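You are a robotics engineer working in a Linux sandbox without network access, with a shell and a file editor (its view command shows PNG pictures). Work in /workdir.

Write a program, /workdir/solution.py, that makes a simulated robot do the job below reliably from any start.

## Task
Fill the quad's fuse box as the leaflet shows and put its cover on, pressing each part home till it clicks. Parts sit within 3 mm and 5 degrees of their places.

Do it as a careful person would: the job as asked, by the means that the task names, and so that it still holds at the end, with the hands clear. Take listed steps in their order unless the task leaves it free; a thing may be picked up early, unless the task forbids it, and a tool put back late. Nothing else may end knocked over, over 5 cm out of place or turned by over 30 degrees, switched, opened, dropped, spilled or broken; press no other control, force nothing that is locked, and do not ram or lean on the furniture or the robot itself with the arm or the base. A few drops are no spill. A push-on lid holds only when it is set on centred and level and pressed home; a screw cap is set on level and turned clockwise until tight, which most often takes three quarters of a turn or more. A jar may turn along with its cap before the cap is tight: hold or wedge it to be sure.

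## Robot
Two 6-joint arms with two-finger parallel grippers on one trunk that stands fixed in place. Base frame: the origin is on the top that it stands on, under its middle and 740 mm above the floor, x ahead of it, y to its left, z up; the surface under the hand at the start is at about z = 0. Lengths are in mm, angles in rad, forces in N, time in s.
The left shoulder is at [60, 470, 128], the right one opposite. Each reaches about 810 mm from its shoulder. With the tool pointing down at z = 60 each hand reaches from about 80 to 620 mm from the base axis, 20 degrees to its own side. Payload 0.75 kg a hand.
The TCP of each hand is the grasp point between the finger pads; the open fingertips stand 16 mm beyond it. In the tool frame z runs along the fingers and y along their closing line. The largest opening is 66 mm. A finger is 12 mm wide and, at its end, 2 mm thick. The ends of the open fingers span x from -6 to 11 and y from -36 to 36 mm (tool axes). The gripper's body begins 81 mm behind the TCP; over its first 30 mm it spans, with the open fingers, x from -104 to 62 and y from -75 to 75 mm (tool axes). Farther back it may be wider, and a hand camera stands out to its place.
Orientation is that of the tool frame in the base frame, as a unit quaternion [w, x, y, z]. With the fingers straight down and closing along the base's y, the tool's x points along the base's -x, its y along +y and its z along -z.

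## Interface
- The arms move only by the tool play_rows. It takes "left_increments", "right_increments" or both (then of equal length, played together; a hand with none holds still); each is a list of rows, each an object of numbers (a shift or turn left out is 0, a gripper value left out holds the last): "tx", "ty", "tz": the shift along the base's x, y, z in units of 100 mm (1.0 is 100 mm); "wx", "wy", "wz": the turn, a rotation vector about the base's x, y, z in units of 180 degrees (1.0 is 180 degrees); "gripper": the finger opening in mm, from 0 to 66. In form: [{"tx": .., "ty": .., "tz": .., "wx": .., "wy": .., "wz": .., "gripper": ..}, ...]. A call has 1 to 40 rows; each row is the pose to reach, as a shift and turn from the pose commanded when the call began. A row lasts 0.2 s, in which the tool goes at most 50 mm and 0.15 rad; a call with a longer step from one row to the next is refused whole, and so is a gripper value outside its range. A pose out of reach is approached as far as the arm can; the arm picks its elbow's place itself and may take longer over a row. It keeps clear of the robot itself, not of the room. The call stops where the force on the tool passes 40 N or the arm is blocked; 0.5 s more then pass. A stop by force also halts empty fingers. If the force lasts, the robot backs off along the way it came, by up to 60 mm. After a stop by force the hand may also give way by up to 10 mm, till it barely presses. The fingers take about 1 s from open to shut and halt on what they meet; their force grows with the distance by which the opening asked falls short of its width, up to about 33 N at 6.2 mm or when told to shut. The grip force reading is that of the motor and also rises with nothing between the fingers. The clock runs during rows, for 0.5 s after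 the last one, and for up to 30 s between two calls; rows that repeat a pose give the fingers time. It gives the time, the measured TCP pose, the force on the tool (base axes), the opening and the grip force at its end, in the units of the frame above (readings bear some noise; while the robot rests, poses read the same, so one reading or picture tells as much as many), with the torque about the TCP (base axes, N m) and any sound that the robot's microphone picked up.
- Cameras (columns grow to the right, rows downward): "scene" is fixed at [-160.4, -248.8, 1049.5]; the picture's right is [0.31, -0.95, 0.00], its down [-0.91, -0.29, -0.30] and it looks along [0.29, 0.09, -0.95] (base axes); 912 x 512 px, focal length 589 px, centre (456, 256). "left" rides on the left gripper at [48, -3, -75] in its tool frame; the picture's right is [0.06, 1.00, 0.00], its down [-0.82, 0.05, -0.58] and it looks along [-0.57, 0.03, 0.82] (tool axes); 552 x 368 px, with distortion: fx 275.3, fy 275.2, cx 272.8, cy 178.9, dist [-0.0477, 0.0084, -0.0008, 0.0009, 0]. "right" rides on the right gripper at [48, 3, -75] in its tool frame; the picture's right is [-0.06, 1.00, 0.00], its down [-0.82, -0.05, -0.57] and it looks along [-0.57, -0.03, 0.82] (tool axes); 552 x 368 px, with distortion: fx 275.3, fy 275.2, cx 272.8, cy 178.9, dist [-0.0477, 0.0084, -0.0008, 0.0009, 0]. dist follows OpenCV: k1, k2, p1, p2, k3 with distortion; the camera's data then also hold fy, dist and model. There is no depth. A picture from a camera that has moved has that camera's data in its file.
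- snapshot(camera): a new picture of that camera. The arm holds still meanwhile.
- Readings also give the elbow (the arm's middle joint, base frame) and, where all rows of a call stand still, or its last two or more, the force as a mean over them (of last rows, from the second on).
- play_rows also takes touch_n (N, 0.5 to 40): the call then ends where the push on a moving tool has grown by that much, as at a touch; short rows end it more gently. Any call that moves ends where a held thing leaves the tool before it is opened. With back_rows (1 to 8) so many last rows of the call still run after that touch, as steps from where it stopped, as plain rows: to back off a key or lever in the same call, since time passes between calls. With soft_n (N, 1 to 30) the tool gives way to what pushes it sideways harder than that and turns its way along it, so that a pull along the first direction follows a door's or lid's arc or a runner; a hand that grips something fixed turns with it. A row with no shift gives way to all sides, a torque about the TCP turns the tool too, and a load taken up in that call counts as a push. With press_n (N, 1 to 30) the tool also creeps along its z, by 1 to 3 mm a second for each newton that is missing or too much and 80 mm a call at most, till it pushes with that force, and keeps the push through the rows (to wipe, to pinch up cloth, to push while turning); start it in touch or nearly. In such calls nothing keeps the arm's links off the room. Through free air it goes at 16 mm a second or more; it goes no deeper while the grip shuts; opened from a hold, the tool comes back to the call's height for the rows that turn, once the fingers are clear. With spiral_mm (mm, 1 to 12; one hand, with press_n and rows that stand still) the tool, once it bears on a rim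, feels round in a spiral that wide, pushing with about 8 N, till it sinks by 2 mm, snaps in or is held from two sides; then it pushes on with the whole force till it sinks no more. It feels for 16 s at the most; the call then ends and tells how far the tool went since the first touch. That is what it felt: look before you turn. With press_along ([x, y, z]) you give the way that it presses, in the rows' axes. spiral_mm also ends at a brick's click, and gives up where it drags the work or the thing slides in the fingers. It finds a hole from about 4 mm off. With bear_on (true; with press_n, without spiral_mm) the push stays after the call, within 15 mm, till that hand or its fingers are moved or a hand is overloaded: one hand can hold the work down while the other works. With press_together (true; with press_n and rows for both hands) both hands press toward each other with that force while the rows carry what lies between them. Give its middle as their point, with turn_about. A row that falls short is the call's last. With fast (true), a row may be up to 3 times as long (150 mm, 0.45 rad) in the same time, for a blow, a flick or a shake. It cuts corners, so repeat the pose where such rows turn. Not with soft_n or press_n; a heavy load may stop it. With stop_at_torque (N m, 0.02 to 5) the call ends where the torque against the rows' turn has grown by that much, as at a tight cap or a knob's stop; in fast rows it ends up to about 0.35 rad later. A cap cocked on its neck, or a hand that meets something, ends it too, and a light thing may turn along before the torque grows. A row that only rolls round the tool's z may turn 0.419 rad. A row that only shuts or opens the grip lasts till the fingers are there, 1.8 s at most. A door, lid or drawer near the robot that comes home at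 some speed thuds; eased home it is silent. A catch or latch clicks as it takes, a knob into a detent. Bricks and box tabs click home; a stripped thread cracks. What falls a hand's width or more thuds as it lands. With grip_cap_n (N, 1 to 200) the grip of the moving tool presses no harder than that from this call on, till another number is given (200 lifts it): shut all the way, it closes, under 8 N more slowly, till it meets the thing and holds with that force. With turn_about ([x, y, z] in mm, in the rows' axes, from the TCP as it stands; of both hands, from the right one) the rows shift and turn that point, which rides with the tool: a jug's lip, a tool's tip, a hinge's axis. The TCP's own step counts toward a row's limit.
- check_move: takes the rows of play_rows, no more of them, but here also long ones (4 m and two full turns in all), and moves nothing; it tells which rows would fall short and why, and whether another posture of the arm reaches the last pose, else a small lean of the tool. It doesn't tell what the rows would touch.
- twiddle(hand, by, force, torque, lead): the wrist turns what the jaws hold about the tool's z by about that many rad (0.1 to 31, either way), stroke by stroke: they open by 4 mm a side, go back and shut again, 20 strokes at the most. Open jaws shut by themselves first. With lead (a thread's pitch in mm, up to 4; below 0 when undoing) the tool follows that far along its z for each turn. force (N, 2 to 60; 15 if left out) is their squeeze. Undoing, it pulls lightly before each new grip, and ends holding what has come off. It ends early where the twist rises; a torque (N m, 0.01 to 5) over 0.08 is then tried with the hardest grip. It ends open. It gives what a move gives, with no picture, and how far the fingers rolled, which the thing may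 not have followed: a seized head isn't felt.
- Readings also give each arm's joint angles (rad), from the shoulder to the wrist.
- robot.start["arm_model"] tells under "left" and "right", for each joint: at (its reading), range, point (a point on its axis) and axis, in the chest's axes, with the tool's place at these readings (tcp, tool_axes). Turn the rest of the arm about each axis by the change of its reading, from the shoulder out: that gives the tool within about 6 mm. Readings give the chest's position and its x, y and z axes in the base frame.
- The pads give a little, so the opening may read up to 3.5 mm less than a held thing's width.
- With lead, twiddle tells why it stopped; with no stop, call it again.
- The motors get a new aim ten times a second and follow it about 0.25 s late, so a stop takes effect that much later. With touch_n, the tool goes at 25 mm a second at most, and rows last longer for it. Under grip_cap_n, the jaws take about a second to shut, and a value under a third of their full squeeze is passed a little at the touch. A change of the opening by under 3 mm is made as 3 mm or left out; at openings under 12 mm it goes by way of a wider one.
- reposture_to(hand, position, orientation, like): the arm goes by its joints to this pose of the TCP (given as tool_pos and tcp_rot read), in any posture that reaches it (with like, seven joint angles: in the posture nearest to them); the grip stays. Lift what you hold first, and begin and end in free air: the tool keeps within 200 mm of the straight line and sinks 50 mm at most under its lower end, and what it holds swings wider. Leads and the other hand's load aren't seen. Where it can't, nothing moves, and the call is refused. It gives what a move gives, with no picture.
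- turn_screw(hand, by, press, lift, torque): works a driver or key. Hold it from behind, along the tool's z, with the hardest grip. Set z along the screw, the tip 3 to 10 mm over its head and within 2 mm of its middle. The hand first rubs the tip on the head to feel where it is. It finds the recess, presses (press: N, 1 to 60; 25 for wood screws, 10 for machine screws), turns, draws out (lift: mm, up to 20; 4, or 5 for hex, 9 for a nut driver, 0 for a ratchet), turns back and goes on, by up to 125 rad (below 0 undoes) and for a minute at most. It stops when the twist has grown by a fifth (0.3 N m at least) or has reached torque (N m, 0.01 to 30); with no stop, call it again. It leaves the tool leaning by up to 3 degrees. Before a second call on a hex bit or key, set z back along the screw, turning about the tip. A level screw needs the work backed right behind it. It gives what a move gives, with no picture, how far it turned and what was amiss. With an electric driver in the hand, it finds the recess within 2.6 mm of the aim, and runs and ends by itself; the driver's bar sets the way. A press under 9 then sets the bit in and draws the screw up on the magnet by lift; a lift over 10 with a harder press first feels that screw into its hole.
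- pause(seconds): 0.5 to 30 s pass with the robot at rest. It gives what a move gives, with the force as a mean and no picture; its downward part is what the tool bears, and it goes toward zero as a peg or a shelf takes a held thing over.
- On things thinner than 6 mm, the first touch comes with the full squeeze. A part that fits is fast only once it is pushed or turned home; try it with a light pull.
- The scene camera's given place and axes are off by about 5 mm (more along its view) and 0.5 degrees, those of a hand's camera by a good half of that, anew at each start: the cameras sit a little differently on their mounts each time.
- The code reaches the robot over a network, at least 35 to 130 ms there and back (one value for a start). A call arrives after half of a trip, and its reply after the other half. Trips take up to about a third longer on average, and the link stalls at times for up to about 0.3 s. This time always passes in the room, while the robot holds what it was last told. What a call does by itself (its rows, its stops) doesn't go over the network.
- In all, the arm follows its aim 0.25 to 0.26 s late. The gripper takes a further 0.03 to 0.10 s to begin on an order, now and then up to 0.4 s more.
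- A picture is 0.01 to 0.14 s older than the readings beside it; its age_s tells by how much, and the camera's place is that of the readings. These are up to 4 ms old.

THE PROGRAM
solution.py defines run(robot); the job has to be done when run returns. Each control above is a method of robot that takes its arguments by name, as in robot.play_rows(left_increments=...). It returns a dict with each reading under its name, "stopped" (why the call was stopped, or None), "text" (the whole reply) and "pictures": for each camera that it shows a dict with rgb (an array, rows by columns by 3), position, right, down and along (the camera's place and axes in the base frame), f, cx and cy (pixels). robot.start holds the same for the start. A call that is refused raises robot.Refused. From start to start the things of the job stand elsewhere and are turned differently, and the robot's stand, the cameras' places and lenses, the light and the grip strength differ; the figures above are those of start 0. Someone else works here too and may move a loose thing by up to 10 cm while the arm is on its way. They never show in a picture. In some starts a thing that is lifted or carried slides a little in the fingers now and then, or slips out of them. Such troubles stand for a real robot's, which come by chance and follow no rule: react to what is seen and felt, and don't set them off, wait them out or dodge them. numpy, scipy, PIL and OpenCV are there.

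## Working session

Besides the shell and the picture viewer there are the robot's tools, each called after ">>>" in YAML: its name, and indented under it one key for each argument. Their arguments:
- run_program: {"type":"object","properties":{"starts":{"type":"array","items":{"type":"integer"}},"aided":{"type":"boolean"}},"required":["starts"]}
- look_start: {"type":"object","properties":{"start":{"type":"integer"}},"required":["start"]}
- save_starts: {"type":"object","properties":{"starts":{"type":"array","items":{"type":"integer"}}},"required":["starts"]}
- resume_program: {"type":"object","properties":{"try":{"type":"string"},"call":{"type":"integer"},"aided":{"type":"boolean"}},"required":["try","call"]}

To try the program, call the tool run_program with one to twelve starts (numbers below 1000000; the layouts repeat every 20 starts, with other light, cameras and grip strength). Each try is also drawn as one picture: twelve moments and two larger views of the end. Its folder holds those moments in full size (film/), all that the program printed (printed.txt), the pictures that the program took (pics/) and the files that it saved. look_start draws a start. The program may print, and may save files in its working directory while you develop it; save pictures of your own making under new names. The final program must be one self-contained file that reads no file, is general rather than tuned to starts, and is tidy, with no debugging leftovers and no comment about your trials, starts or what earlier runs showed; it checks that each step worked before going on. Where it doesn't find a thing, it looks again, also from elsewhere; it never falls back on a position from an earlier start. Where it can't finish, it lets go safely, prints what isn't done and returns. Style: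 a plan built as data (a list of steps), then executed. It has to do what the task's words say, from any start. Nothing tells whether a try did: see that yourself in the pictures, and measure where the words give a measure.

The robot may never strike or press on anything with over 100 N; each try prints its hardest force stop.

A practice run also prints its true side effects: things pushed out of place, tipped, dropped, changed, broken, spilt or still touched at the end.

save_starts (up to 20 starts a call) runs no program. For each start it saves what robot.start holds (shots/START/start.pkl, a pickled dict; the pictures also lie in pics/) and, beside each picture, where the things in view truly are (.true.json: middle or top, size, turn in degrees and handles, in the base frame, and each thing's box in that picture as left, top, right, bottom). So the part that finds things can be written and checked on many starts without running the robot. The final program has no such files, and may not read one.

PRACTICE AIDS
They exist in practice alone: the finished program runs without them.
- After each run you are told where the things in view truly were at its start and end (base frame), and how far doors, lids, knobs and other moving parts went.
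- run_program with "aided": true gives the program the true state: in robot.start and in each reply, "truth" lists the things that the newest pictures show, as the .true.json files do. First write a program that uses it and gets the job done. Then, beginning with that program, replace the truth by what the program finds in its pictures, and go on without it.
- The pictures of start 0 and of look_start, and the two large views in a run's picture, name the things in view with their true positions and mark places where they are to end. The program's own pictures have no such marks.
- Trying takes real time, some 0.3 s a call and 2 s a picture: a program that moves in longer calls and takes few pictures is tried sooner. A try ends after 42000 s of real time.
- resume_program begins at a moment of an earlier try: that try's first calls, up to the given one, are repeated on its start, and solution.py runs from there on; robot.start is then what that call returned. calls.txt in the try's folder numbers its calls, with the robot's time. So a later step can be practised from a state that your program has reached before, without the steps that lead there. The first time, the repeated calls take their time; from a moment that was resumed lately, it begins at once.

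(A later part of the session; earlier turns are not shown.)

```bash
cd /workdir && cat src/e_things.py src/d_arm.py
```

```text
# ---------------------------------------------------------------- the things on the bench

# How far a pose may be off, in mm and rad.
LOOSE, NEAR = (18, 18, 12, 0.06, 0.06, 0.08), (4, 4, 4, 0.03, 0.03, 0.03)
AGAIN, CLOSE = (2.5, 2.5, 2.5, 0.012, 0.012, 0.012), (1, 1, 1, 0.006, 0.006, 0.006)


class Thing:
    """Something that stands on the bench, the parts that it bears, and its pose as each hand saw it."""

    # The headings to look for it at, the most that it may seem to lean, and the fingers' pace near it.
    turns, steepest, approach = range(-90, 90, 10), 10, 15

    def __init__(self, name, blocks, height, parts=()):
        self.name, self.blocks, self.height, self.parts = name, blocks, height, dict(parts)
        self.guess, self.poses = None, {}

    def shape(self, parts=None):
        return self.blocks + [b for y, body in (parts or self.parts).items() for b in moved(body, y=y)]

    def pose(self, hand):
        return self.poses.get(hand.side, self.guess)

    def appraise(self, view, pose):
        """Improves a rough pose in a picture from afar, and scores it."""
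        return match(view, pose, self.shape(), (6, 6, 6, 0.04, 0.04, 0.08), (5, 2.5))

    def confirm(self, view, pose):
        """Checks, in a picture from near by, what the fit leaves open."""

    def doubt(self):
        """Expects less of the thing's looks, after it wasn't recognised."""

    def search(self, view, prior, spread):
        """Rough poses to start a fit from; rows of like parts can mislead a wide search, so it has several."""
        offsets = (0, -35, 35) if spread is LOOSE else (0,)
        return [match(view, prior @ shift(y=y), self.shape(), spread)[0] for y in offsets]

    def fit(self, view, pose, prior, spread):
        """The exact pose in a picture from near by, and its merit, which is above zero for a true fit."""
        pose, share = track(view, pose, prior, spread, self.shape())
        return pose, self.merit(share, fitness(view, pose, self.shape()))

    @staticmethod
    def merit(share, like):
        return share + like if share > 0.58 and like > 0.55 else -1.0


class Box(Thing):
    turns = range(-180, 180, 12)

    def search(self, view, prior, spread):
        roughs = super().search(view, prior, spread)
        free = SLOT_RIMS[~hidden(inv(prior)[:3, 3], SLOT_RIMS + (0, 0, 0.1), self.shape())]
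        return (roughs + [match_lines(view, rough, NEAR, free, YELLOWNESS) for rough in [prior] + roughs]
                + [prior @ shift(x=x) for x in (-2, 2)])

    def fit(self, view, pose, prior, spread):
        """Where free slots should show, they have to."""
        pose, share = track(view, pose, prior, spread, self.shape(), slots=True)
        merit, slots = self.merit(share, fitness(view, pose, self.shape())), slot_marks(view, pose, 2, self.shape())[3]
        found = ((slots > 0).sum() + 2) / (len(slots) + 4)
        return pose, merit + found if found > 0.3 else -1.0

    def veiled(self):
        """The box as it shows through the cover: only by the parts in it."""
        thing = Thing(self.name, [BOX[0]._replace(skip=PAINT)], self.height, self.parts)
        thing.guess, thing.poses = self.guess, self.poses
        return thing


class FuseRack(Thing):
    colours = None

    def appraise(self, view, pose):
        pose, score = super().appraise(view, pose)
        colours = None if self.colours else read_colours(view, pose)[0]
        if colours:
            score = max(score, fitness(view, pose, self.shape(self.fuses(colours))))
        return pose, score

    @staticmethod
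    def fuses(colours):
        return {y: fuse(COLOURS[name]) for y, name in colours.items()}

    def read(self, view, rough):
        """The merit of a rough pose for the full rack, the exact pose, and the fuses' colours.

        The picture has to reach past both ends, or the row could be counted from the wrong fuse.
        """
        colours, doubt = read_colours(view, rough)
        if colours is None or not view.inside(view.project(rough, [(0, -140, 21), (0, 140, 21)])).all():
            return -1.0, rough, None
        shape = self.shape(self.fuses(colours))
        pose, share = track(view, rough, rough, LOOSE, shape)
        return 2 * share + fitness(view, pose, shape) - doubt, pose, colours

    def place_of(self, part):
        return next(y for y, name in self.colours.items() if name == part.colour)


class RelayRack(Thing):
    def place_of(self, part):
        return max(self.parts or RELAY_PLACES)

    def confirm(self, view, pose):
        """The rack looks the same from both ends; the relay's stripe tells which way round it is."""
        if striped(view, pose @ shift(y=max(self.parts)) @ turn("z", 180), plain_at=[10.7]):
            self.guess, self.poses = self.guess @ turn("z", 180), {}
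            self.parts = {-y: body for y, body in self.parts.items()}
            raise Stuck("it stands the other way round")

    def doubt(self):
        """A relay that slips may fall back onto its place, so anything may show there."""
        self.blocks = RELAY_RACK + [block(18, (y - 20, y + 20), (0, 36), None, PAINT)
                                    for y in RELAY_PLACES if y not in self.parts]


class Stray(Thing):
    """A dropped relay, and the picture in which it was found."""

    steepest, approach = 25, 4

    def __init__(self, hand, view, rest, pose):
        super().__init__("dropped relay", rest.blocks, rest.height)
        self.rest, self.wood = rest, bench_tones(view)
        self.view = view.without(shade(view, pose, solid(rest.blocks), 3))
        self.guess = self.poses[hand.side] = view.pose @ pose

    def search(self, view, prior, spread):
        return [match(view.against(self.wood), prior, self.blocks, spread, (4, 2, 1.2))[0]]

    def fit(self, view, pose, prior, spread):
        """Once it is known, it need not stand out as well from what lies round it."""
        pose, merit = fit_stray(view.against(self.wood), pose, prior, spread, self.rest)
        return pose, merit + 0.45

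    def holds(self):
        """Ways to take it from above: the pads' frame on it, its width there, and how far askew they meet it."""
        low, high = bounds(solid(self.blocks))
        for degrees, skew in itertools.product(QUARTERS, (0, -25, 25)):
            axis = degrees % 180 // 90
            middle = np.eye(2)[axis] * (low + high)[axis] / 2
            yield shift(*middle, 14) @ turn("z", degrees + skew), (high - low)[axis], abs(skew)


class Cover(Thing):
    def place_of(self, part):
        return 0

    def appraise(self, view, pose):
        """Much on the bench is as grey as the cover, so its red rim and its top's edges have to show too."""
        pose, score = super().appraise(view, pose)
        if score < 0.45:
            return pose, score
        scores = []
        for y in (0, -30, 30):
            rough = match_lines(view, pose @ shift(y=y), (5, 15, 8, 0.04, 0.03, 0.06), RIM[0], REDNESS)
            fine = track_cover(view, rough, rough, (4, 8, 8, 0.04, 0.04, 0.04))[0]
            rim, crown = edge_marks(view, fine, RIM, 2, 0.6, "red"), edge_marks(view, fine, CROWN, 2, 1.8)
            lines = [closeness(marks, misfits(view, fine, marks) / 1.5) for marks in (rim, rim, crown)]
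            shown = min(1, np.sqrt(len(rim[0]) / 100))
            scores.append((fine, 0.06 + shown * np.mean(lines + [fitness(view, fine, self.shape())])))
        return max(scores, key=lambda one: one[1])

    def search(self, view, prior, spread):
        roughs = super().search(view, prior, spread) if spread is LOOSE else [prior]
        return [pose for rough in roughs for pose in match_rim(view, rough, (4, 8, 6, 0.07, 0.02, 0.03))]

    def fit(self, view, pose, prior, spread):
        pose, share = track_cover(view, pose, prior, spread)
        return pose, share if share > 0.7 else -1.0


class FallenCover(Thing):
    """The cover after a fall; its frame lies under it, whichever way up it rests."""

    approach = 8

    def __init__(self, hand, lie, pose):
        super().__init__("fallen cover", [block(lie.width / 2, 87, (0, lie.height), GLASS)], 0)
        self.lie, self.steepest = lie, tilt(pose) + 10
        self.guess = self.poses[hand.side] = pose

    def search(self, view, prior, spread):
        rim = place(self.lie.frame, RIM[0])
        roughs = [match_lines(view, pose, (4, 8, 4, 0.05, 0.02, 0.03), rim, REDNESS) for pose in deepened(prior, 10)]
        return [rough @ turn("y", degrees) for rough in roughs for degrees in (0, -4, 4)]

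    def fit(self, view, pose, prior, spread):
        pose, merit = fit_fallen(view, pose, prior, spread, self.lie)
        return pose, merit - 0.4


# prongs: how far a part goes into its seat; entry: how far in it surely has found the way;
# pad: the height on it at which the fingers hold it; opening: how wide they come down over it, from hover;
# lean: the tool's best lean for seeing it; extras: what shows of it once it is lifted;
# leeway: how much more than its width a good grip may measure.
Kind = namedtuple("Kind", "source prongs entry width pad opening hover lean extras leeway", defaults=[1.5])
FUSE_KIND = Kind("fuses", prongs=12.7, entry=4, width=29, pad=13, opening=44, hover=60, lean=0, extras=BLADES)
RELAY_KIND = Kind("relays", prongs=11, entry=4, width=27.5, pad=12, opening=42, hover=60, lean=14, extras=[])
COVER_KIND = Kind("cover", prongs=LEDGE, entry=7, width=50, pad=31, opening=66, hover=90, lean=0, extras=[])
Part = namedtuple("Part", "name kind colour body seat")


# ---------------------------------------------------------------- the arms

# Forces in N: a touch, more than the joints' friction can feign, and the most to put on a part.
TOUCH, BUMP, SIDEWAYS, HARDEST = 7.0, 12.0, 27.0, 35.0


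class Stuck(Exception):
    """A step didn't work out."""


class Slipped(Stuck):
    """The part has left the fingers."""


class Awkward(Stuck):
    """The part is held so that it can't be put in."""


class Lost(Stuck):
    """A thing isn't where it was thought to be."""

    def __init__(self, thing):
        super().__init__(f"the {thing.name} isn't where it was seen")
        self.thing = thing


def between(start, goal):
    """The shift and the turn, in the base's axes, that lead from one pose to another."""
    return np.r_[goal[:3, 3] - start[:3, 3], Rotation.from_matrix(goal[:3, :3] @ start[:3, :3].T).as_rotvec()]


def advanced(pose, way):
    return frame(Rotation.from_rotvec(way[3:]).as_matrix() @ pose[:3, :3], pose[:3, 3] + way[:3])


def row_of(way):
    return dict(zip(("tx", "ty", "tz", "wx", "wy", "wz"), (way / np.repeat([100, np.pi], 3)).tolist()))


class Hand:
    """One arm, steered in joint space so that the friction's dead band can be allowed for.

    All poses are in the frame of the readings; `tips` is where the hand's camera sees the
    fingertips, in the tool's frame, so that fingers and things share the camera's errors.
    """

    GIVE = np.array([2.5, 2.5, 2.0, 3.0, 3.0, 3.0]) / 1e6  # rad for each N mm on a joint

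    def __init__(self, robot, side):
        self.robot, self.side, start = robot, side, robot.start
        model = start["arm_model"][side]
        chest = frame(np.array(start["chest axes"]).T, start["chest position"])
        self.used = [i for i, axis in enumerate(model["axis"]) if np.linalg.norm(axis) > 0.5]
        axes = np.array(model["axis"])[self.used] @ chest[:3, :3].T
        self.axes = axes / np.linalg.norm(axes, axis=1, keepdims=True)
        self.pivots = place(chest, np.array(model["point"])[self.used])
        self.zero = np.array(model["at"])[self.used]
        self.rest = chest @ frame(Rotation.from_matrix(np.array(model["tool_axes"]).T).as_matrix(), model["tcp"])
        self.shoulder = self.pivots[1]
        self.outward = np.sign(self.shoulder[1])
        self.take(start)
        self.command, self.slack = self.pose, np.zeros(6)
        view = View(start["pictures"][side])
        self.mount, self.looks = inv(view.pose) @ self.pose, 0
        self.seen_tips = find_fingers(view, self.mount @ TIP, self.opening)[0]
        self.least_opening, self.touching, self.clicked = 0.0, False, False

    @property
    def tips(self):
        return inv(self.mount) @ self.seen_tips

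    def take(self, reply):
        self.reply = reply
        self.pose = reading_pose(reply, self.side)
        self.opening = reply[self.side + "_opening"]
        self.force = np.array(reply.get(self.side + "_mean force", reply[self.side + "_force"]), float)
        self.joints = self.solve(self.pose, np.array(reply[self.side + "_joint angles"])[self.used])

    def chain(self, joints):
        """The tool's pose at these joint angles and its Jacobian."""
        pose, lines = np.eye(4), []
        turns = Rotation.from_rotvec(self.axes * (joints - self.zero)[:, None]).as_matrix()
        for axis, pivot, rot in zip(self.axes, self.pivots, turns):
            lines.append((pose[:3, :3] @ axis, place(pose, pivot)))
            pose = pose @ frame(rot, pivot - rot @ pivot)
        pose = pose @ self.rest
        axes, pivots = np.array(lines).transpose(1, 0, 2)
        return pose, np.c_[np.cross(axes, pose[:3, 3] - pivots), axes].T

    def solve(self, pose, joints):
        scale = np.repeat([1, 200], 3)
        for _ in range(30):
            now, jacobian = self.chain(joints)
            error, jacobian = between(now, pose) * scale, jacobian * scale[:, None]
            if np.abs(error).max() < 0.005:
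                break
            step = np.linalg.solve(jacobian.T @ jacobian + 4 * np.eye(6), jacobian.T @ error)
            joints = joints + step / max(1, np.abs(step).max() / 0.3)
        return joints

    def reaches(self, *poses, spare=20):
        """Whether the arm reaches these poses, even if they lie that much nearer or farther."""
        rows = []
        for pose, extra in itertools.product(poses, (-spare, spare)):
            away = pose[:2, 3] - self.shoulder[:2]
            rows.append(row_of(between(self.command, shift(*(extra * away / np.linalg.norm(away))) @ pose)))
        return "would fall short" not in self.robot.check_move(**{self.side + "_increments": rows})["text"]

    def stretched(self, pose):
        """Whether the elbow would be too straight there to steer the tool finely."""
        return self.solve(pose, self.joints)[2] < 0.33

    def band(self, joints):
        """How far friction keeps each joint behind its command."""
        wrist = place(self.chain(joints)[0], (0, 0, -150))
        reach = np.linalg.norm((wrist - self.shoulder)[:2])
        return np.array([2.6, 4 + 0.029 * reach, 6, 2, 2.5, 3.5]) / 1000

    def play(self, commands, grip=None, slack=None):
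        """Plays commanded poses as rows; a stop is a fault unless a touch is expected."""
        path, lag = [], self.lag
        self.slack = self.slack if slack is None else slack
        for last, command in zip([self.command] + commands, commands):
            way = between(last, command)
            count = int(max(np.linalg.norm(way[:3]) / 48, np.linalg.norm(way[3:]) / 0.14)) + 1
            path += [advanced(last, way * part) for part in np.arange(1, count + 1) / count]
        while path:
            rows = [row_of(between(self.command, pose)) for pose in path[:40]]
            if grip is not None:
                rows[0]["gripper"] = float(grip)
            self.take(self.robot.play_rows(**{self.side + "_increments": rows}))
            self.command, path, stopped = path[len(rows) - 1], path[40:], self.reply["stopped"]
            heard = str(self.reply.get("heard"))  # A part snaps into its seat and pops out of it.
            self.clicked = (self.clicked or "snap" in heard or "click" in heard) and "pop" not in heard
            if stopped:
                self.command, self.slack, path = self.pose, np.zeros(6), []
            elif "out of reach" in self.reply["text"]:
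                self.command, self.slack, path = advanced(self.pose, lag), np.zeros(6), []
            if self.opening < self.least_opening:
                self.least_opening = 0.0
                raise Slipped("it slipped out of the fingers")
            if stopped and not self.touching:
                raise Stuck(stopped)

    @property
    def lag(self):
        """How far the tool is behind its command, friction aside."""
        return between(self.chain(self.joints + self.slack)[0], self.command)

    def follow(self, poses, grip=None, push=(0, 0, 0)):
        """Takes the tool through these poses, each joint led by its dead band, adding a push in N."""
        joints, slack, commands = self.joints, self.slack, []
        give = self.GIVE * (self.chain(joints)[1][:3].T @ push)
        for pose in poses:
            goal = self.solve(pose, joints)
            moving = ((goal - joints) * slack > 0) | (np.abs(goal - joints) > 0.0008)
            slack = np.where(moving, np.sign(goal - joints) * self.band(goal), slack)
            joints = np.where(moving, goal, joints)
            commands.append(advanced(self.chain(joints + slack + give)[0], self.lag))
        self.play(commands, grip, slack)

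    def move(self, goal, grip=None, pace=35.0):
        """A straight move that eases in and out."""
        start, way = self.pose, between(self.pose, goal)
        count = min(30, int(np.ceil(1.5 * max(np.linalg.norm(way[:3]) / pace, np.linalg.norm(way[3:]) / 0.11))) + 1)
        parts = np.arange(1, count + 1) / count
        self.follow([advanced(start, way * part ** 2 * (3 - 2 * part)) for part in parts], grip)

    def settle(self, goal, within, below=1.5, tries=5, pace=15):
        """Moves to the goal till the fingertips are that near to it, sideways and in height."""
        for _ in range(tries):
            self.move(goal, pace=pace)
            if self.force[2] > BUMP:
                raise Stuck("the hand bumped into something")
            miss = (self.pose @ self.tips - goal @ self.tips)[:3, 3]
            if np.linalg.norm(miss[:2]) < within and abs(miss[2]) < below:
                break
        if np.linalg.norm(miss) > 6 + within + below:
            raise Stuck("the hand doesn't get there")

    def relax(self, lag):
        """Stays in place and all but stops pushing; lag is what it was in free air."""
        self.play([shift(z=-2) @ advanced(self.pose, lag)] * 2, slack=np.zeros(6))

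    def grip(self, opening):
        self.least_opening = 0.0
        self.play([self.command], opening)

    def look(self):
        """Takes a picture; the tool's place in the camera's frame is the mean over all of them."""
        view = View(self.robot.snapshot(camera=self.side)["pictures"][self.side])
        self.looks += 1
        self.mount = blend(self.mount, inv(view.pose) @ self.pose, 1 / self.looks)
        return view

    def fingers(self, view):
        return finger_mask(view, self.seen_tips, self.opening)
```

```bash
cd /workdir && cat src/c_shapes.py
```

```text
# ---------------------------------------------------------------- the things' shapes

WOOD, TAN, STEEL, BLACK = (145, 122, 92), (168, 125, 72), (120, 115, 106), (66, 63, 61)
BRASS, PAPER, GLASS = (150, 122, 68), (215, 205, 190), (127, 123, 115)
GREY, GOLD = (151, 149, 150), (135, 102, 40)
COLOURS = {"red": (184, 60, 57), "yellow": (232, 190, 60), "blue": (77, 105, 173),
           "orange": (245, 135, 65), "green": (78, 157, 85), "white": (240, 228, 205)}


def bench(x, y, z, colour=WOOD):
    return [block(x, y, (z - 0.1, z), colour, PAINT)]


# The box's frame lies in the middle of its top, with the label row on its -x side.
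FUSE_WAYS = {"red": 71.0, "yellow": 53.0, "blue": 35.0, "orange": 17.0, "green": -1.0}
RELAY_WAYS = (-29.0, -63.0)
LEDGE, PLATE, BOX_HEIGHT, RACK_HEIGHT, COVER_HEIGHT = 18.0, 30.0, 33.0, 19.0, 46.5
RELAY_PINS = ((-7.95, 0, 4.6, 2.05), (0, 8.4, 4.6, 2.05), (0, -8.4, 4.6, 2.05), (8.55, 0, 2.05, 4.6))
SLOTS = np.array([(x, y, 5.4, 2.05) for y in FUSE_WAYS.values() for x in (-8.5, 8.5)]
                 + [(x, y + dy, a, b) for y in RELAY_WAYS for x, dy, a, b in RELAY_PINS])
SLOT_RIMS = np.concatenate([ring(a - 0.5, b - 0.5, 0, (2, 2), 0, x)[0] + (0, y, 0) for x, y, a, b in SLOTS])
BOX = ([block(22, 84, (-LEDGE, 0), BLACK, "foot"), block(24.8, 86.5, (-PLATE, -LEDGE), BLACK, "top side"),
        block((-47, 45.4), 107.4, (-BOX_HEIGHT, -PLATE), STEEL, PAINT)] + bench(62, 115, -BOX_HEIGHT)
       + [block((-41.7, -28), (y - 8, y + 8), (-PLATE, 0.1 - PLATE), COLOURS[name], "foot")
          for name, y in FUSE_WAYS.items()]
       + [block((-39.8, -29.9), (y - 15.5, y + 15.5), (-PLATE, 0.1 - PLATE), PAPER, "foot") for y in RELAY_WAYS]
       + [block((x - a + rim, x + a - rim), (y - b + rim, y + b - rim), (0, 0.01 + rim / 100), colour, PAINT)
          for x, y, a, b in SLOTS for rim, colour in ((0, BRASS), (1.05, (45, 35, 20)))])


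# A part's frame lies in the middle of its body's underside, so that it meets the way's when home.
def fuse(colour):
    return [block(14.55, 4.4, (18.9, 21.4), colour, "foot side"), block(14.4, 3.35, (0, 18.9), colour, "top")]


BLADES = [block((x - 4, x + 4), 0.4, (-12.7, 0), STEEL, "top") for x in (-8.5, 8.5)]
RELAY = [block(14, 14, (2.4, 25), GREY, "foot", 1.3), block(14, 14, (0, 2.4), BLACK, PAINT),
         block((-12.5, -8.9), 11.1, (25, 25.1), PAPER, PAINT)]
# The relay's white stripe and both borders of its black base, each with its lighter side to the right.
RELAY_LINES = join(ring(1.8, 11.1, 25, (2, 0.5), 0.9, -10.7),
                   *[line_points(np.array([-x * side, 14 * side, z]), np.array([x * side, 14 * side, z]), 2)
                     for side in (-1, 1) for x, z in ((12, 2.4), (-12, 0))])
# The ways in which a dropped relay rests, with the height of its frame; on its side its pins point along y.
Rest = namedtuple("Rest", "blocks height standing")
ON_PINS = Rest(RELAY + bench(36, 36, -11), 11, True)
ON_RACK = Rest(RELAY + bench(24, 40, -11, TAN), 11 + RACK_HEIGHT, True)
ON_HEAD = Rest([block(14, 14, (0, 22.6), GREY, "top", 1.3), block(14, 14, (22.6, 25), BLACK, "foot side")]
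               + [block((x - 1.2, x + 1.2), (y - 1.2, y + 1.2), (25, 36), GOLD, PAINT) for x, y, _, _ in RELAY_PINS]
               + bench(27, 27, 0), 0, False)
ON_SIDE = Rest([block(14, (-12.5, 10.1), (0, 28), GREY, "", 1.3), block(14, (10.1, 12.5), (0, 28), BLACK, PAINT),
                block(10, (12.5, 23.5), (8, 20), GOLD, PAINT)] + bench(27, 27, 0), 0, False)


def seated(body):
    """A part among others in the box: its top is lit and its sides lie in the shade."""
    low, high, colour, _, radius = body[0]
    dark = tuple(0.35 * np.array(colour) + 0.65 * np.array(BLACK))
    return [Block(low * (1, 1, 0), high, dark, "foot side", radius),
            Block(np.r_[low[:2], high[2]], high + (0, 0, 0.01), colour, PAINT)] + body[2:]


FUSE_RACK = [block(24, 116, (-RACK_HEIGHT, 0), TAN, "foot side")] + bench(48, 128, -RACK_HEIGHT)
RELAY_RACK = [block(24, 51, (-RACK_HEIGHT, 0), TAN, "foot side")] + bench(42, 66, -RACK_HEIGHT)
FUSE_PLACES, RELAY_PLACES = (-100, -60, -20, 20, 60, 100), (-29, 29)
COVER = [block(25, 87, (0, COVER_HEIGHT), GLASS)]
CROWN, RIM = ring(25, 87, COVER_HEIGHT), ring(25.3, 88, 2)
BANDS = [block(x, y, (0, 4), None) for x, y in (((24.5, 25.3), 87), ((-25.3, -24.5), 87),
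                                                (25, (86.5, 87.3)), (25, (-87.3, -86.5)))]
# The ways in which a fallen cover rests: its own frame from one under it, its width and height that way,
# and the width between the pads, into which a bare rim sinks.
Lie = namedtuple("Lie", "frame width height gripped")
ON_RIM = Lie(np.eye(4), 50, COVER_HEIGHT, 50)
ON_WALL = Lie(shift(COVER_HEIGHT / 2, 0, 25) @ turn("y", -90), COVER_HEIGHT, 50, 44.5)
ON_CROWN = Lie(shift(z=COVER_HEIGHT) @ turn("y", 180), 50, COVER_HEIGHT, 50)
# How it may come to rest on the box: how far along it, how high over its top and how steeply.
PERCHES = [(y, z, degrees) for y in range(-90, 91, 30) for z, degrees in ((5, 17), (5, -17), (20, 0))] + [(0, -12, 0)]

# The middle between the fingertips' ends, in the tool's frame.
TIP = shift(3.65, 0, 16.2)
DOWN = frame(np.diag([-1.0, 1.0, -1.0]))


def finger_outline(side, opening):
    """Tip corners and a far point on each long edge of a finger, in the frame of the tips."""
    points = np.array([(11.05, 14.7, -30.2), (4.95, 1.9, 0), (4.95, -0.1, 0), (-4.95, -0.1, 0), (-15.75, 2.9, -30.2)])
    points[:, 1] = side * (points[:, 1] + opening / 2)
    return points


def clearance(tips, opening, pose, blocks):
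    """How near the open fingers, which grow stouter toward the hand, come to the blocks of a thing at that pose."""
    points = [(x, side * (opening / 2 + y), -up) for side in (-1, 1) for up in range(0, 51, 10)
              for x in (-5 - 0.36 * up, 0, 5 + 0.2 * up) for y in (0, 2 + 0.42 * up)]
    points = place(inv(pose) @ tips, points)
    return min(np.maximum(b.low - points, points - b.high).max(1).min() for b in blocks)


def finger_mask(view, tips, opening, grow=3):
    mask = np.zeros((view.height, view.width), np.float32)
    for side in (-1, 1):
        outer, a, b, c, inner = finger_outline(side, opening)
        line = np.array([a + 1.6 * (outer - a), outer, (a + outer) / 2, a, b, c, inner, c + 1.8 * (inner - c)])
        pixels = view.project(tips, line)
        edge = 0 if side < 0 else view.width
        corners = np.r_[pixels, [(pixels[-1, 0], view.height), (edge, view.height), (edge, pixels[0, 1])]]
        cv2.fillPoly(mask, [np.round(corners).astype(np.int32)], 1.0)
    return cv2.dilate(mask, np.ones((2 * grow + 1, 2 * grow + 1), np.uint8))


def find_fingers(view, guess, opening):
    """The frame of the fingertips as this camera sees it, and how well it fits."""
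    lines, signs = [], []
    for side in (-1, 1):
        outer, a, b, c, inner = finger_outline(side, opening)
        for start, end, sign in ((b, c, 1), (a, outer, -1), (c, inner, 1)):
            lines.append(line_points(start, start + 0.9 * (end - start), 2.0, 1.2))
            signs += [sign * side] * len(lines[-1][0])
    edges = join(*lines)
    outward = 2 * edge_frames(view, guess, *edges)[2] * np.array(signs)[:, None]
    light = np.log(cv2.GaussianBlur(view.rgb.mean(2), (0, 0), 1.2) + 10)
    offsets = grid_of((11, 0.8), (8, 0.8), (13, 1))
    pixels = view.project(guess, edges[0] + offsets[:, None])
    score = np.minimum(sample(light, pixels + outward) - sample(light, pixels - outward), 0.5).sum(1)
    pose = guess @ shift(*offsets[score.argmax()])
    for reach in (4, 2):
        marks = edge_marks(view, pose, edges, reach, floor=2.5)
        pose, misfit = fit_pose(view, pose, marks, guess, [6, 6, 6, 0.003, 0.003, 0.003], reach / 3)
    return pose, support(marks, misfit, 0.7)


def slot_marks(view, pose, reach, blocks):
    """Finds the brass rim of each free slot near the place where the box's pose puts it."""
    light = view.rgb[..., 0] * 0.7 + view.rgb[..., 1] * 0.3
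    eye, found = inv(pose)[:3, 3], []

    def window(half):
        return np.stack(np.meshgrid(np.arange(-half[0], half[0] + 0.1, 0.5),
                                    np.arange(-half[1], half[1] + 0.1, 0.5)), -1)

    def patch(local, size, soft):
        return np.prod(special.erf((size - local) / soft) + special.erf((size + local) / soft), -1) / 4

    for x, y, a, b in SLOTS:
        corners = np.array([(x + i * (a + 0.8), y + j * (b + 0.8), 0) for i in (-1, 0, 1) for j in (-1, 1)])
        if hidden(eye, corners, blocks).any() or sample(view.mask, view.project(pose, corners)).max() > 0.5:
            continue
        centre, along_x, along_y = view.project(pose, [(x, y, 0), (x + 1, y, 0), (x, y + 1, 0)])
        stretch = np.c_[along_x - centre, along_y - centre]
        half = np.ceil(np.abs(stretch) @ [a + 1.3, b + 1.3] + 1).astype(int)
        if not view.inside(np.array([centre - half, centre + half])).all() or abs(np.linalg.det(stretch)) < 0.3:
            continue
        back = np.linalg.inv(stretch)
        local, soft, size = window(half) @ back.T, 1.06 * np.linalg.norm(back, axis=1), np.array([a, b])
        template = (patch(local, size, soft) - 1.65 * patch(local, size - 1.05, soft)).astype(np.float32)
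        score = cv2.matchTemplate(sample(light, centre + window(half + reach)), template, cv2.TM_CCOEFF_NORMED)
        i, j = np.add(np.unravel_index(score[1:-1, 1:-1].argmax(), np.subtract(score.shape, 2)), 1)
        top = np.array([j + vertex(*score[i, j - 1:j + 2]), i + vertex(*score[i - 1:i + 2, j])])
        found.append((x, y, 0, *(centre + top / 2 - reach), 6 * score[i, j] ** 4 * (score[i, j] > 0.6)))
    found = np.repeat(np.array(found).reshape(-1, 6), 2, 0)
    return found[:, :3], found[:, 3:5], np.tile(np.eye(2), (len(found) // 2, 1)), found[:, 5]


def track(view, pose, prior, spread, blocks, slots=False):
    """Fits a shape's edges to a picture, from a pose that is a few pixels off. Gives their support too."""
    for reach in (5, 3, 2):
        marks = edge_marks(view, pose, block_edges(view, pose, blocks, 2.2), reach)
        if slots:
            marks = join(marks, slot_marks(view, pose, reach, blocks))
        pose, misfit = fit_pose(view, pose, marks, prior, spread, reach / 3)
    return pose, support(marks, misfit)


def track_part(view, pose, prior, spread, blocks):
    """Fits a fuse or a relay in the fingers; a relay's own markings count double, as no background spoils them."""
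    for reach in (5, 3, 2):
        marks = edge_marks(view, pose, block_edges(view, pose, blocks, 2.2), reach)
        if blocks[0] is RELAY[0]:
            shown = ~hidden(inv(pose)[:3, 3], RELAY_LINES[0], blocks)
            lines = edge_marks(view, pose, [column[shown] for column in RELAY_LINES], reach, 8, "rise")
            marks = join(marks, lines, lines)
        pose, misfit = fit_pose(view, pose, marks, prior, spread, reach / 3)
    return pose, closeness(marks, misfit)


def tint(view, colour):
    """For each pixel, from 0 to 1, how well it has the hue of that strong colour."""
    seen, wanted = tones(view.rgb)[..., 1:] @ (1, 1j), tones(colour)[1:] @ (1, 1j)
    ratio = seen / wanted
    return (np.clip((ratio.real - 0.4) / 0.35, 0, 1) * np.exp(-(np.angle(ratio) / 0.45) ** 4)).astype(np.float32)


def outlined(view, pose, blocks, tinted):
    """How well, up to 1, a shape's outline has its own colour just inside and another just outside."""
    here, _, normal, _ = edge_frames(view, pose, *block_edges(view, pose, blocks, 1.5))
    sides = here + np.array([-2.5, 2.5])[:, None, None] * normal
    inward = np.diff(sample(shade(view, pose, blocks, 0), sides), axis=0)[0]
    keep = (np.abs(inward) > 0.8) & (sample(view.mask, sides).max(0) < 0.5)
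    return float((inward * np.diff(sample(tinted, sides), axis=0)[0])[keep].sum() / max(keep.sum(), 1))


def find_held(view, prior, tips, body, extras):
    """Finds a fuse or relay that may have slid, or tipped about the pads. Gives the fit's merit too."""
    narrow, wide = (0.5, 1.5, 1.5, 0.04, 0.005, 0.005), (1, 6, 6, 0.12, 0.012, 0.012)
    tinted = None if body is RELAY else tint(view, body[0].colour)
    pad = place(inv(prior) @ tips, (0, 0, -7))

    def fit(start, spread):
        pose, merit = track_part(view, start, prior, spread, body + extras)
        if tinted is not None:
            merit = (merit + outlined(view, pose, body, tinted)) / 2
        return merit + 0.04 * (spread is narrow) - 0.25 * abs(untwist(inv(prior) @ pose)[3]), merit, pose

    fits = [fit(prior, narrow)]
    for reach, enough in ((1, 0.78), (2, 0.64), (3, 0.55)):
        if max(one[1] for one in fits) < enough:
            offsets = grid_of((2 * reach, 2), (3 * reach, 3), (7 * reach, 7))
            for y, z, degrees in offsets[np.abs(offsets / (2, 3, 7)).max(1) == reach]:
                fits.append(fit(prior @ shift(*(pad + (0, y, z))) @ turn("x", degrees) @ shift(*-pad), wide))
    return max(fits, key=lambda one: one[0])[:0:-1]


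def striped(view, pose, plain_at=(-5, 10.7)):
    """Whether the relay's white stripe, which marks its key, stands out from these other places on its top."""
    spots = grid_of((1, 1), (8, 1), (0, 1)) + np.array([[(x, 0, 25)] for x in (-10.7, *plain_at)])
    pixels = view.project(pose, spots)
    stripe, *others = np.median(sample(view.rgb, pixels), (1, 2))
    even = min(others) > max(max(others) / 1.2, np.median(view.rgb[view.mask < 0.5]) / 2)
    return even and stripe > 1.15 * max(others) and sample(view.mask, pixels).mean(1).max() < 0.25


def fit_stray(view, pose, prior, spread, rest):
    """Fits a dropped relay, all of which has to show. Gives the merit too, which is above zero for a true fit."""
    pose, share = track(view, pose, prior, spread, rest.blocks)
    pixels = view.project(pose, block_edges(view, pose, rest.blocks, 2)[0])
    shown = view.inside(pixels) & (sample(view.mask, pixels) < 0.5)
    if shown.sum() <= 0.8 * len(shown):
        return pose, -1.0
    grey = np.clip(beside(tones(view.rgb), view.wood)[..., 2] / -0.12, 0, 1)
    merit = share + 2 * fitness(view, pose, rest.blocks) + 0.5 * outlined(view, pose, rest.blocks[:2], grey)
    if rest.standing:
        pose = track_part(view, pose, prior, spread, RELAY)[0]
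    return pose, merit - (2.3 if rest is ON_SIDE else 2.15)


def find_strays(view):
    """What may be dropped relays in a picture, best first: the merit, the way of resting and the pose of each."""
    view, found, spread = view.against(bench_tones(view)), [], (6, 6, 10, 0.05, 0.05, 0.3)
    rays = view.rays(np.stack(np.meshgrid(np.arange(view.width), np.arange(view.height)), -1)) @ view.pose[:3, :3].T
    view = view.without((np.hypot(rays[..., 0], rays[..., 1]) > -1.5 * rays[..., 2]).astype(np.float32))
    for rest, turns in ((ON_SIDE, 360), (ON_HEAD, 90), (ON_PINS, 90), (ON_RACK, 180)):
        for pose in sweep(view, rest.blocks, rest.height, range(0, turns, 18), 5):
            rough = match(view, pose, rest.blocks, spread, (4, 2, 1.2))[0]
            starts = [rough @ turn("z", degrees) for degrees in QUARTERS]
            fits = [fit_stray(view, start, start, spread, rest) for start in starts]
            fits = [(merit, rest, fine) for fine, merit in fits
                    if merit > -0.1 and (not rest.standing or striped(view, fine))]
            found += sorted(fits, key=lambda one: one[0])[-1:]
    return sorted(found, key=lambda one: -one[0])


def glare(view):
    """A mask of the spots where the clear cover mirrors a lamp."""
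    light = view.rgb.min(2)
    return cv2.dilate((light > max(205, 1.7 * np.median(light))).astype(np.float32), np.ones((9, 9), np.uint8))


def match_rim(view, pose, spread):
    """Poses within about that spread that put the cover's red rim on thin red lines; the rim leaves its roll open."""
    best = match_lines(view, pose, spread, RIM[0], REDNESS)
    return [best @ turn("y", degrees) for degrees in (0, -2, 2, -4, 4, -6, 6)]


def track_cover(view, pose, prior, spread, rim=True):
    """Fits the cover by its top's edges and its rim; the support is that of the worse of the two."""
    view = view.without(glare(view))
    for reach in (5, 4, 2.5):
        sets = [edge_marks(view, pose, CROWN, reach, 1.8)] + [edge_marks(view, pose, RIM, reach, 0.6, "red")] * rim
        pose, misfit = fit_pose(view, pose, join(*sets), prior, spread, reach / 3)
    return pose, min(map(support, sets, np.split(misfit, [len(sets[0][0])])))


def find_held_cover(view, prior):
    """Finds the cover in the fingers, where it may have slid down. Gives the fit's merit too."""
    pose, merit = track_cover(view, prior, prior, (0.5, 1.5, 1.5, 0.04, 0.005, 0.005))
    fits, wide = [(merit + 0.04, pose)], (2, 6, 6, 0.12, 0.04, 0.012)
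    for slide in (0, 7, 14):
        if slide == 0 or max(one[0] for one in fits) < 0.9:
            starts = match_rim(view, prior @ shift(z=-slide), wide)
            fits += [track_cover(view, start, prior, wide)[::-1] for start in starts]
    return max(fits, key=lambda one: one[0])[::-1]


def rimmed(view, pose):
    """How well, up to 1, the red in and round the cover is just what its rim would show."""
    dim = hidden(inv(pose)[:3, 3], np.array([(b.low + b.high) / 2 for b in BANDS]) - (0, 0, 2), COVER)
    wanted = np.max([shade(view, pose, [band], 0) * (1 - 0.65 * behind) for band, behind in zip(BANDS, dim)], 0)
    near = (shade(view, pose, COVER, 25) > 0) & (view.mask < 0.5)
    if not wanted[near].any():
        return 0.0
    both = [cv2.GaussianBlur(wanted, (0, 0), 1.7)[near], ridges(view, REDNESS, 17)[near]]
    return float(np.corrcoef(np.sqrt(both))[0, 1])


def fit_fallen(view, pose, prior, spread, lie):
    """Fits the cover as it rests that way, by its outline and its rim. Gives the merit too, up to 1."""
    view, pose, prior = view.without(glare(view)), pose @ lie.frame, prior @ lie.frame
    for reach in (5, 4, 2.5):
        sets = [edge_marks(view, pose, block_edges(view, pose, [COVER[0]._replace(skip="foot")], 3), reach, 1.8),
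                edge_marks(view, pose, RIM, reach, 0.6, "red")]
        pose, _ = fit_pose(view, pose, join(*sets), prior, spread, reach / 3)
    outline, rim = (misfits(view, pose, marks) for marks in sets)
    edged = (support(sets[0], outline) * len(outline) + 8) / (len(outline) + 10)
    merit = (edged + closeness(sets[1], rim / 1.5) + 2 * rimmed(view, pose)) / 4
    return pose @ inv(lie.frame), merit * min(1, np.sqrt(len(rim) / 100))


def find_fallen(view, box):
    """The best fit of a fallen cover in a picture, on the bench or on the box: its merit, way of resting and pose."""
    shape, found = COVER + bench(40, 102, 0), [(0.0, None, None)]
    starts = [(box @ shift(y=y, z=z) @ turn("x", degrees), ON_RIM) for y, z, degrees in PERCHES]
    starts = [start for start in starts if view.inside(view.project(start[0], (0, 0, 0)))]
    for rough in sweep(view, shape, 0, range(-90, 90, 10)):
        for pose in deepened(match(view, rough, shape, (6, 6, 6, 0.04, 0.04, 0.08), (5, 2.5))[0], 15):
            starts += [(pose, ON_RIM), (pose, ON_CROWN), (pose, ON_WALL), (pose @ turn("z", 180), ON_WALL)]
    for rough, lie in starts:
        rough = match_lines(view, rough, (6, 15, 6, 0.04, 0.04, 0.06), place(lie.frame, RIM[0]), REDNESS)
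        pose, merit = fit_fallen(view, rough, rough, (4, 8, 8, 0.04, 0.1, 0.04), lie)
        if lie is not ON_RIM or (np.abs((inv(box) @ pose)[:3, 3] - (0, 0, 5)) > (40, 140, 30)).any():
            merit -= max(0, abs((view.pose @ pose)[2, 3]) - 12) / 120 + max(0, tilt(view.pose @ pose) - 8) / 100
        found.append((merit, lie, pose))
    return max(found, key=lambda one: one[0])


def through_cover(view, pose):
    """The picture of what lies under the cover, with its haze taken out."""
    clear = view.without(np.maximum(glare(view), 1 - shade(view, pose, [block(20, 84, (46, COVER_HEIGHT), None)], 0)))
    haze = np.median(view.rgb[clear.mask < 0.5], 0) if clear.mask.min() < 0.5 else 0
    clear.rgb = np.clip((view.rgb - haze) * 2.5 + 0.8 * haze, 0, 255).astype(np.float32)
    return clear


def read_colours(view, pose):
    """Tells which fuse stands at each place of the rack, and how far the worst is from its colour."""
    spots = grid_of((9, 1.5), (2, 1), (0, 1)) + np.array([(0, y, 21.4) for y in FUSE_PLACES])[:, None]
    pixels = view.project(pose, spots)
    if not view.inside(pixels).all() or sample(view.mask, pixels).max() > 0.5:
        return None, np.inf
    seen, known = tones(np.median(sample(view.rgb, pixels), 1)), tones(list(COLOURS.values()))
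    cost = (((seen - seen.mean(0))[:, None] - (known - known.mean(0))) ** 2).sum(2)
    places, names = optimize.linear_sum_assignment(cost)
    return {FUSE_PLACES[i]: list(COLOURS)[j] for i, j in zip(places, names)}, np.sqrt(cost[places, names].max())


def shade(view, pose, blocks, grow=2):
    """A mask of what these blocks cover."""
    mask = np.zeros((view.height, view.width), np.float32)
    for low, high, *_ in blocks:
        pixels = view.project(pose, list(itertools.product(*zip(low, high))))
        cv2.fillConvexPoly(mask, cv2.convexHull(np.round(pixels).astype(np.int32)), 1.0)
    return cv2.dilate(mask, np.ones((2 * grow + 1, 2 * grow + 1), np.uint8))
```

```bash
cd /workdir && cat src/a_core.py | head -120; grep -n "^def " src/b_edges.py; grep -n "def fit_pose" -A28 src/*.py; grep -n "def deepened" -A10 src/*.py
```

```text
"""Fills the quad's fuse box as its leaflet shows and puts the cover on.

The things are found by fitting models of their shapes to the cameras' pictures. Each part is
steered to its seat by the hand's camera, felt into it and pressed till it clicks. The steps are
listed in plan(); lengths are in mm, and poses are 4 x 4 frames.
"""
import contextlib
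import copy
import itertools
from collections import namedtuple

import cv2
import numpy as np
from scipy import optimize, special
from scipy.spatial.transform import Rotation


# ---------------------------------------------------------------- frames

QUARTERS = (0, 90, 180, 270)


def frame(rot=None, pos=(0, 0, 0)):
    out = np.eye(4)
    if rot is not None:
        out[:3, :3] = rot
    out[:3, 3] = pos
    return out


def shift(x=0.0, y=0.0, z=0.0):
    return frame(None, (x, y, z))


def turn(axis, degrees):
    return frame(Rotation.from_euler(axis, degrees, degrees=True).as_matrix())


def inv(pose):
    return frame(pose[:3, :3].T, -pose[:3, :3].T @ pose[:3, 3])


def place(pose, points):
    return np.asarray(points, float) @ pose[:3, :3].T + pose[:3, 3]


def twist(vector):
    """The frame for a shift (first three, mm) and a rotation vector (last three)."""
    return frame(Rotation.from_rotvec(vector[3:]).as_matrix(), vector[:3])


def untwist(pose):
    return np.r_[pose[:3, 3], Rotation.from_matrix(pose[:3, :3]).as_rotvec()]


def heading(pose):
    return np.degrees(np.arctan2(pose[1, 0], pose[0, 0]))


def tilt(pose):
    return np.degrees(np.arccos(np.clip(pose[2, 2], -1, 1)))


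def upright(pose, height):
    return shift(pose[0, 3], pose[1, 3], height) @ turn("z", heading(pose))


def apart(pose, other):
    """The distance between two frames, seen from above."""
    return np.linalg.norm((pose - other)[:2, 3])


def blend(pose, other, share):
    return pose @ twist(share * untwist(inv(pose) @ other))


def deepened(pose, distance):
    """A pose in a camera's frame, and the two that lie that much nearer and farther on its line of sight."""
    sight = pose[:3, 3] / np.linalg.norm(pose[:3, 3])
    return [shift(*(way * distance * sight)) @ pose for way in (0, -1, 1)]


def grid_of(*axes):
    """All offsets on a grid; each axis is given as its reach and its step."""
    values = [np.arange(-int(reach / step), int(reach / step) + 1) * float(step) for reach, step in axes]
    return np.stack(np.meshgrid(*values, indexing="ij"), -1).reshape(-1, len(axes))


def reading_pose(reply, side):
    w, x, y, z = reply[side + "_tcp_rot"]
    return frame(Rotation.from_quat([x, y, z, w]).as_matrix(), reply[side + "_tool_pos"])


# ---------------------------------------------------------------- pictures

class View:
    """One picture with its lens, the place of its camera as read, and a mask of what to ignore."""

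    def __init__(self, picture):
        self.rgb = np.asarray(picture["rgb"], np.float32)
        self.height, self.width = self.rgb.shape[:2]
        self.focal = np.array([picture["f"], picture.get("fy", picture["f"])], float)
        self.centre = np.array([picture["cx"], picture["cy"]], float)
        self.dist = np.array(picture.get("dist", np.zeros(5)), float)
        u, _, vt = np.linalg.svd(np.array([picture["right"], picture["down"], picture["along"]], float).T)
        self.pose = frame(u @ vt, picture["position"])
        self.mask = np.zeros((self.height, self.width), np.float32)
        self.wood = None

    def without(self, mask):
        other = copy.copy(self)
        other.mask = np.maximum(self.mask, mask)
        return other

    def against(self, wood):
        """The picture with the bench's own tones made known, against which small things are told from their likes."""
        other = copy.copy(self)
        other.wood = wood
        return other

11:def block(x, y, z, colour, skip="", radius=0.0):
17:def moved(blocks, y):
21:def solid(blocks):
25:def bounds(blocks):
29:def cast(eye, rays, blocks, inset=0.0):
40:def hidden(eye, points, blocks):
45:def line_points(start, end, step, trim=1.0):
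53:def ring(x, y, z, steps=(3, 2), trim=2.5, middle=0.0):
59:def block_edges(view, pose, blocks, step):
98:def edge_frames(view, pose, points, tangents):
106:def edge_marks(view, pose, edges, reach, floor=4.0, sort="step"):
133:def support(marks, misfit, within=1.0):
138:def closeness(marks, misfit):
145:def tones(rgb):
151:def beside(shown, wood):
156:def bench_tones(view):
162:def free_in(view, points):
170:def blurred(values, weight, sigma):
177:def skin(eye, blocks, blur):
199:def likeness(view, image, poses, points, wanted):
221:def plain(view, sigma):
232:def twists(vectors):
238:def climb(pose, spread, blurs, scorer_for):
256:def colour_scorer(view, pose, blocks, blur):
268:def match(view, pose, blocks, spread, blurs=(6, 3, 1.5)):
273:def ridges(view, hue, width):
279:def match_lines(view, pose, spread, points, hue):
298:def fitness(view, pose, blocks):
303:def sweep(view, blocks, height, turns, count=3):
src/a_core.py:167:def fit_pose(view, pose, marks, prior, spread, scale):
src/a_core.py-168-    """Moves a thing's pose (in the camera's frame) till its points lie on their marks.
src/a_core.py-169-
src/a_core.py-170-    marks holds the points, the pixels where they were seen, the direction along which each was
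src/a_core.py-171-    measured and its weight. Returns the pose and the misfits in pixels.
src/a_core.py-172-    """
src/a_core.py-173-    stiffness, steps = np.diag(1 / np.asarray(spread, float)), np.diag([1e-2] * 3 + [1e-4] * 3)
src/a_core.py-174-    for _ in range(6):
src/a_core.py-175-        error = misfits(view, pose, marks)
src/a_core.py-176-        slope = np.stack([(misfits(view, pose @ twist(step), marks) - error) / step.sum() for step in steps], 1)
src/a_core.py-177-        trust = np.sqrt(marks[3]) / (1 + (error / scale) ** 2) / max(0.5 * scale, 0.35)
src/a_core.py-178-        system = np.vstack([slope * trust[:, None], stiffness])
src/a_core.py-179-        wanted = -np.r_[error * trust, stiffness @ untwist(inv(prior) @ pose)]
src/a_core.py-180-        pose = pose @ twist(np.linalg.lstsq(system, wanted, rcond=None)[0])
src/a_core.py-181-    return pose, misfits(view, pose, marks)
src/a_core.py-182-
src/a_core.py-183-
src/a_core.py-184-def join(*marks):
src/a_core.py-185-    return tuple(np.concatenate(column) for column in zip(*marks))
src/a_core.py:77:def deepened(pose, distance):
src/a_core.py-78-    """A pose in a camera's frame, and the two that lie that much nearer and farther on its line of sight."""
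src/a_core.py-79-    sight = pose[:3, 3] / np.linalg.norm(pose[:3, 3])
src/a_core.py-80-    return [shift(*(way * distance * sight)) @ pose for way in (0, -1, 1)]
src/a_core.py-81-
src/a_core.py-82-
src/a_core.py-83-def grid_of(*axes):
src/a_core.py-84-    """All offsets on a grid; each axis is given as its reach and its step."""
src/a_core.py-85-    values = [np.arange(-int(reach / step), int(reach / step) + 1) * float(step) for reach, step in axes]
src/a_core.py-86-    return np.stack(np.meshgrid(*values, indexing="ij"), -1).reshape(-1, len(axes))
src/a_core.py-87-
```

```bash
cd /workdir && ls -d runs/056* && cat ns.py && python ns.py $(ls -d runs/056* | head -1 | xargs basename) | head -120
```

```text
runs/056_start1153
import re,sys
for d in sys.argv[1:]:
    L=[l.rstrip() for l in open(f'runs/{d}/notes.txt')]
    out=[]
    for i,l in enumerate(L):
        w=l.split()
        if w[1] in('sink','hover','shifted') or 'joint 5 at its end' in l or 'see fuse box' in l: continue
        if 'down' in l and i+1<len(L) and 'down' in L[i+1]: continue
        if w[1]=='fallen' and ((i+1<len(L) and L[i+1].split()[:2]==w[:2]) or (i and L[i-1].split()[:2]==w[:2])): continue
        out.append(re.sub(r'\.0\b|sl 0/0 |colours |fallen (?=cover)','',l)[:120])
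    print(d); print('\n'.join(out[:int(45)]))
056_start1153
15 fallen 0.89 CROWN [ 235. -176. -3.] 15 3 [([232, -176, 23], 180, -81)]
16 spot [ 1. -202.] 168 0.245 107
19 see cover m 0.48 w 4 [ 5.2 -2.8 -1.4 0.8 0.1 0.7]
22 see cover m 0.44 w 4 [-2.6 -0.8 0.9 0.3 -0.5 0.5]
24 see cover m 0.45 w 4 [-1.2 2.5 0.8 -0.1 0.6 0.2]
50 down [ -0.7 -0.2 -11.3] [ 2. -4. 15.]
57 fallen 0.91 WALL [ 34. -195. -5.] -1 3 [([30, -200, 25], 90, -98)]
58 spot [ 1. -202.] 168 0.245 107
61 see cover m 0.54 w 4 [ 15.2 4.9 -7.4 -0. -10.2 0.6]
61 see cover m 0.54 w 18 [ 13.4 -4.7 3.2 0.3 -10.2 0.6]
61 fault the cover isn't where it was seen
79 fallen 0.90 WALL [ 29. -194. -9.] -1 3 [([30, -200, 25], 90, -98)]
122 spot [ -14. -247.] 162 1.538 107
125 see cover m 0.55 w 4 [ 19.4 3. -2.5 -1. -12. 0.8]
128 see cover m 0.48 w 4 [-9.2 -2.4 7.8 -2.3 9.6 0.9]
130 see cover m 0.43 w 4 [ 0.3 -1.6 -6.6 2.6 -1.3 -0.1]
134 fault the fingers didn't close on it
152 fallen 0.86 WALL [ 39. -200. -9.] -2 2 [([40, -202, 25], 90, -98)]
190 spot [ -14. -232.] 163 1.413 107
193 see cover m 0.55 w 4 [ 17.8 7.4 -2.4 0.4 -11.8 0.6]
196 see cover m 0.49 w 4 [-8.4 -2.6 7.6 -1.9 8.8 0.9]
198 see cover m 0.43 w 4 [-0.8 -8.6 -0.9 2.1 -1.7 -0.3]
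198 fault the cover has been moved
216 fallen 0.92 WALL [ 43. -197. -5.] -2 3 [([40, -202, 25], 90, -98)]
258 spot [ -14. -232.] 163 1.473 107
261 see cover m 0.50 w 4 [ 6.6 -2.1 1.1 0.5 -0.6 0.7]
264 see cover m 0.47 w 4 [-2.8 -3.2 1.9 -1.4 0.9 0.7]
266 see cover m 0.44 w 4 [ 0.1 1.4 -4.3 0.1 0.9 0. ]
293 down [ -1.5 -0. -10.8] [1. 0. 9.]
300 fallen 0.80 RIM [ 14. -225. -6.] -1 3 [([11, -228, 23], 0, -97)]
304 see cover m 0.31 w 4 [ 5.9 2.6 0.8 0.4 -0.5 1.1]
307 see cover m 0.33 w 4 [-1.9 -2.6 0.2 -0.2 0.4 0.6]
309 see cover m 0.33 w 4 [-1.1 -0.1 0.3 -0.1 0.1 0.2]
315 feel cover s 0.96 S [ 0.1 -0.5 0.9 0. 0.1 0.2] 49
315 lifted [-118.3 -129.2] h 40.5 [ 0.8 -2.6 0.8] [ 0. -0. -4.] ([7, -229, 85], 0, -96)
319 feel cover s 0.95 [0. 0.1 0.6 0. 0. 0.2] 49
325 fault it moved in the fingers
331 feel cover s 0.99 [ 0.1 0.6 -3.6 -0.1 -0.2 -0.1] 49
361 relaxed [-1.7 2.4] h 0.2 [ 0.4 0.1 -0. ] [-1. 2. 2.] ([128, -100, 40], 0, -90)
```

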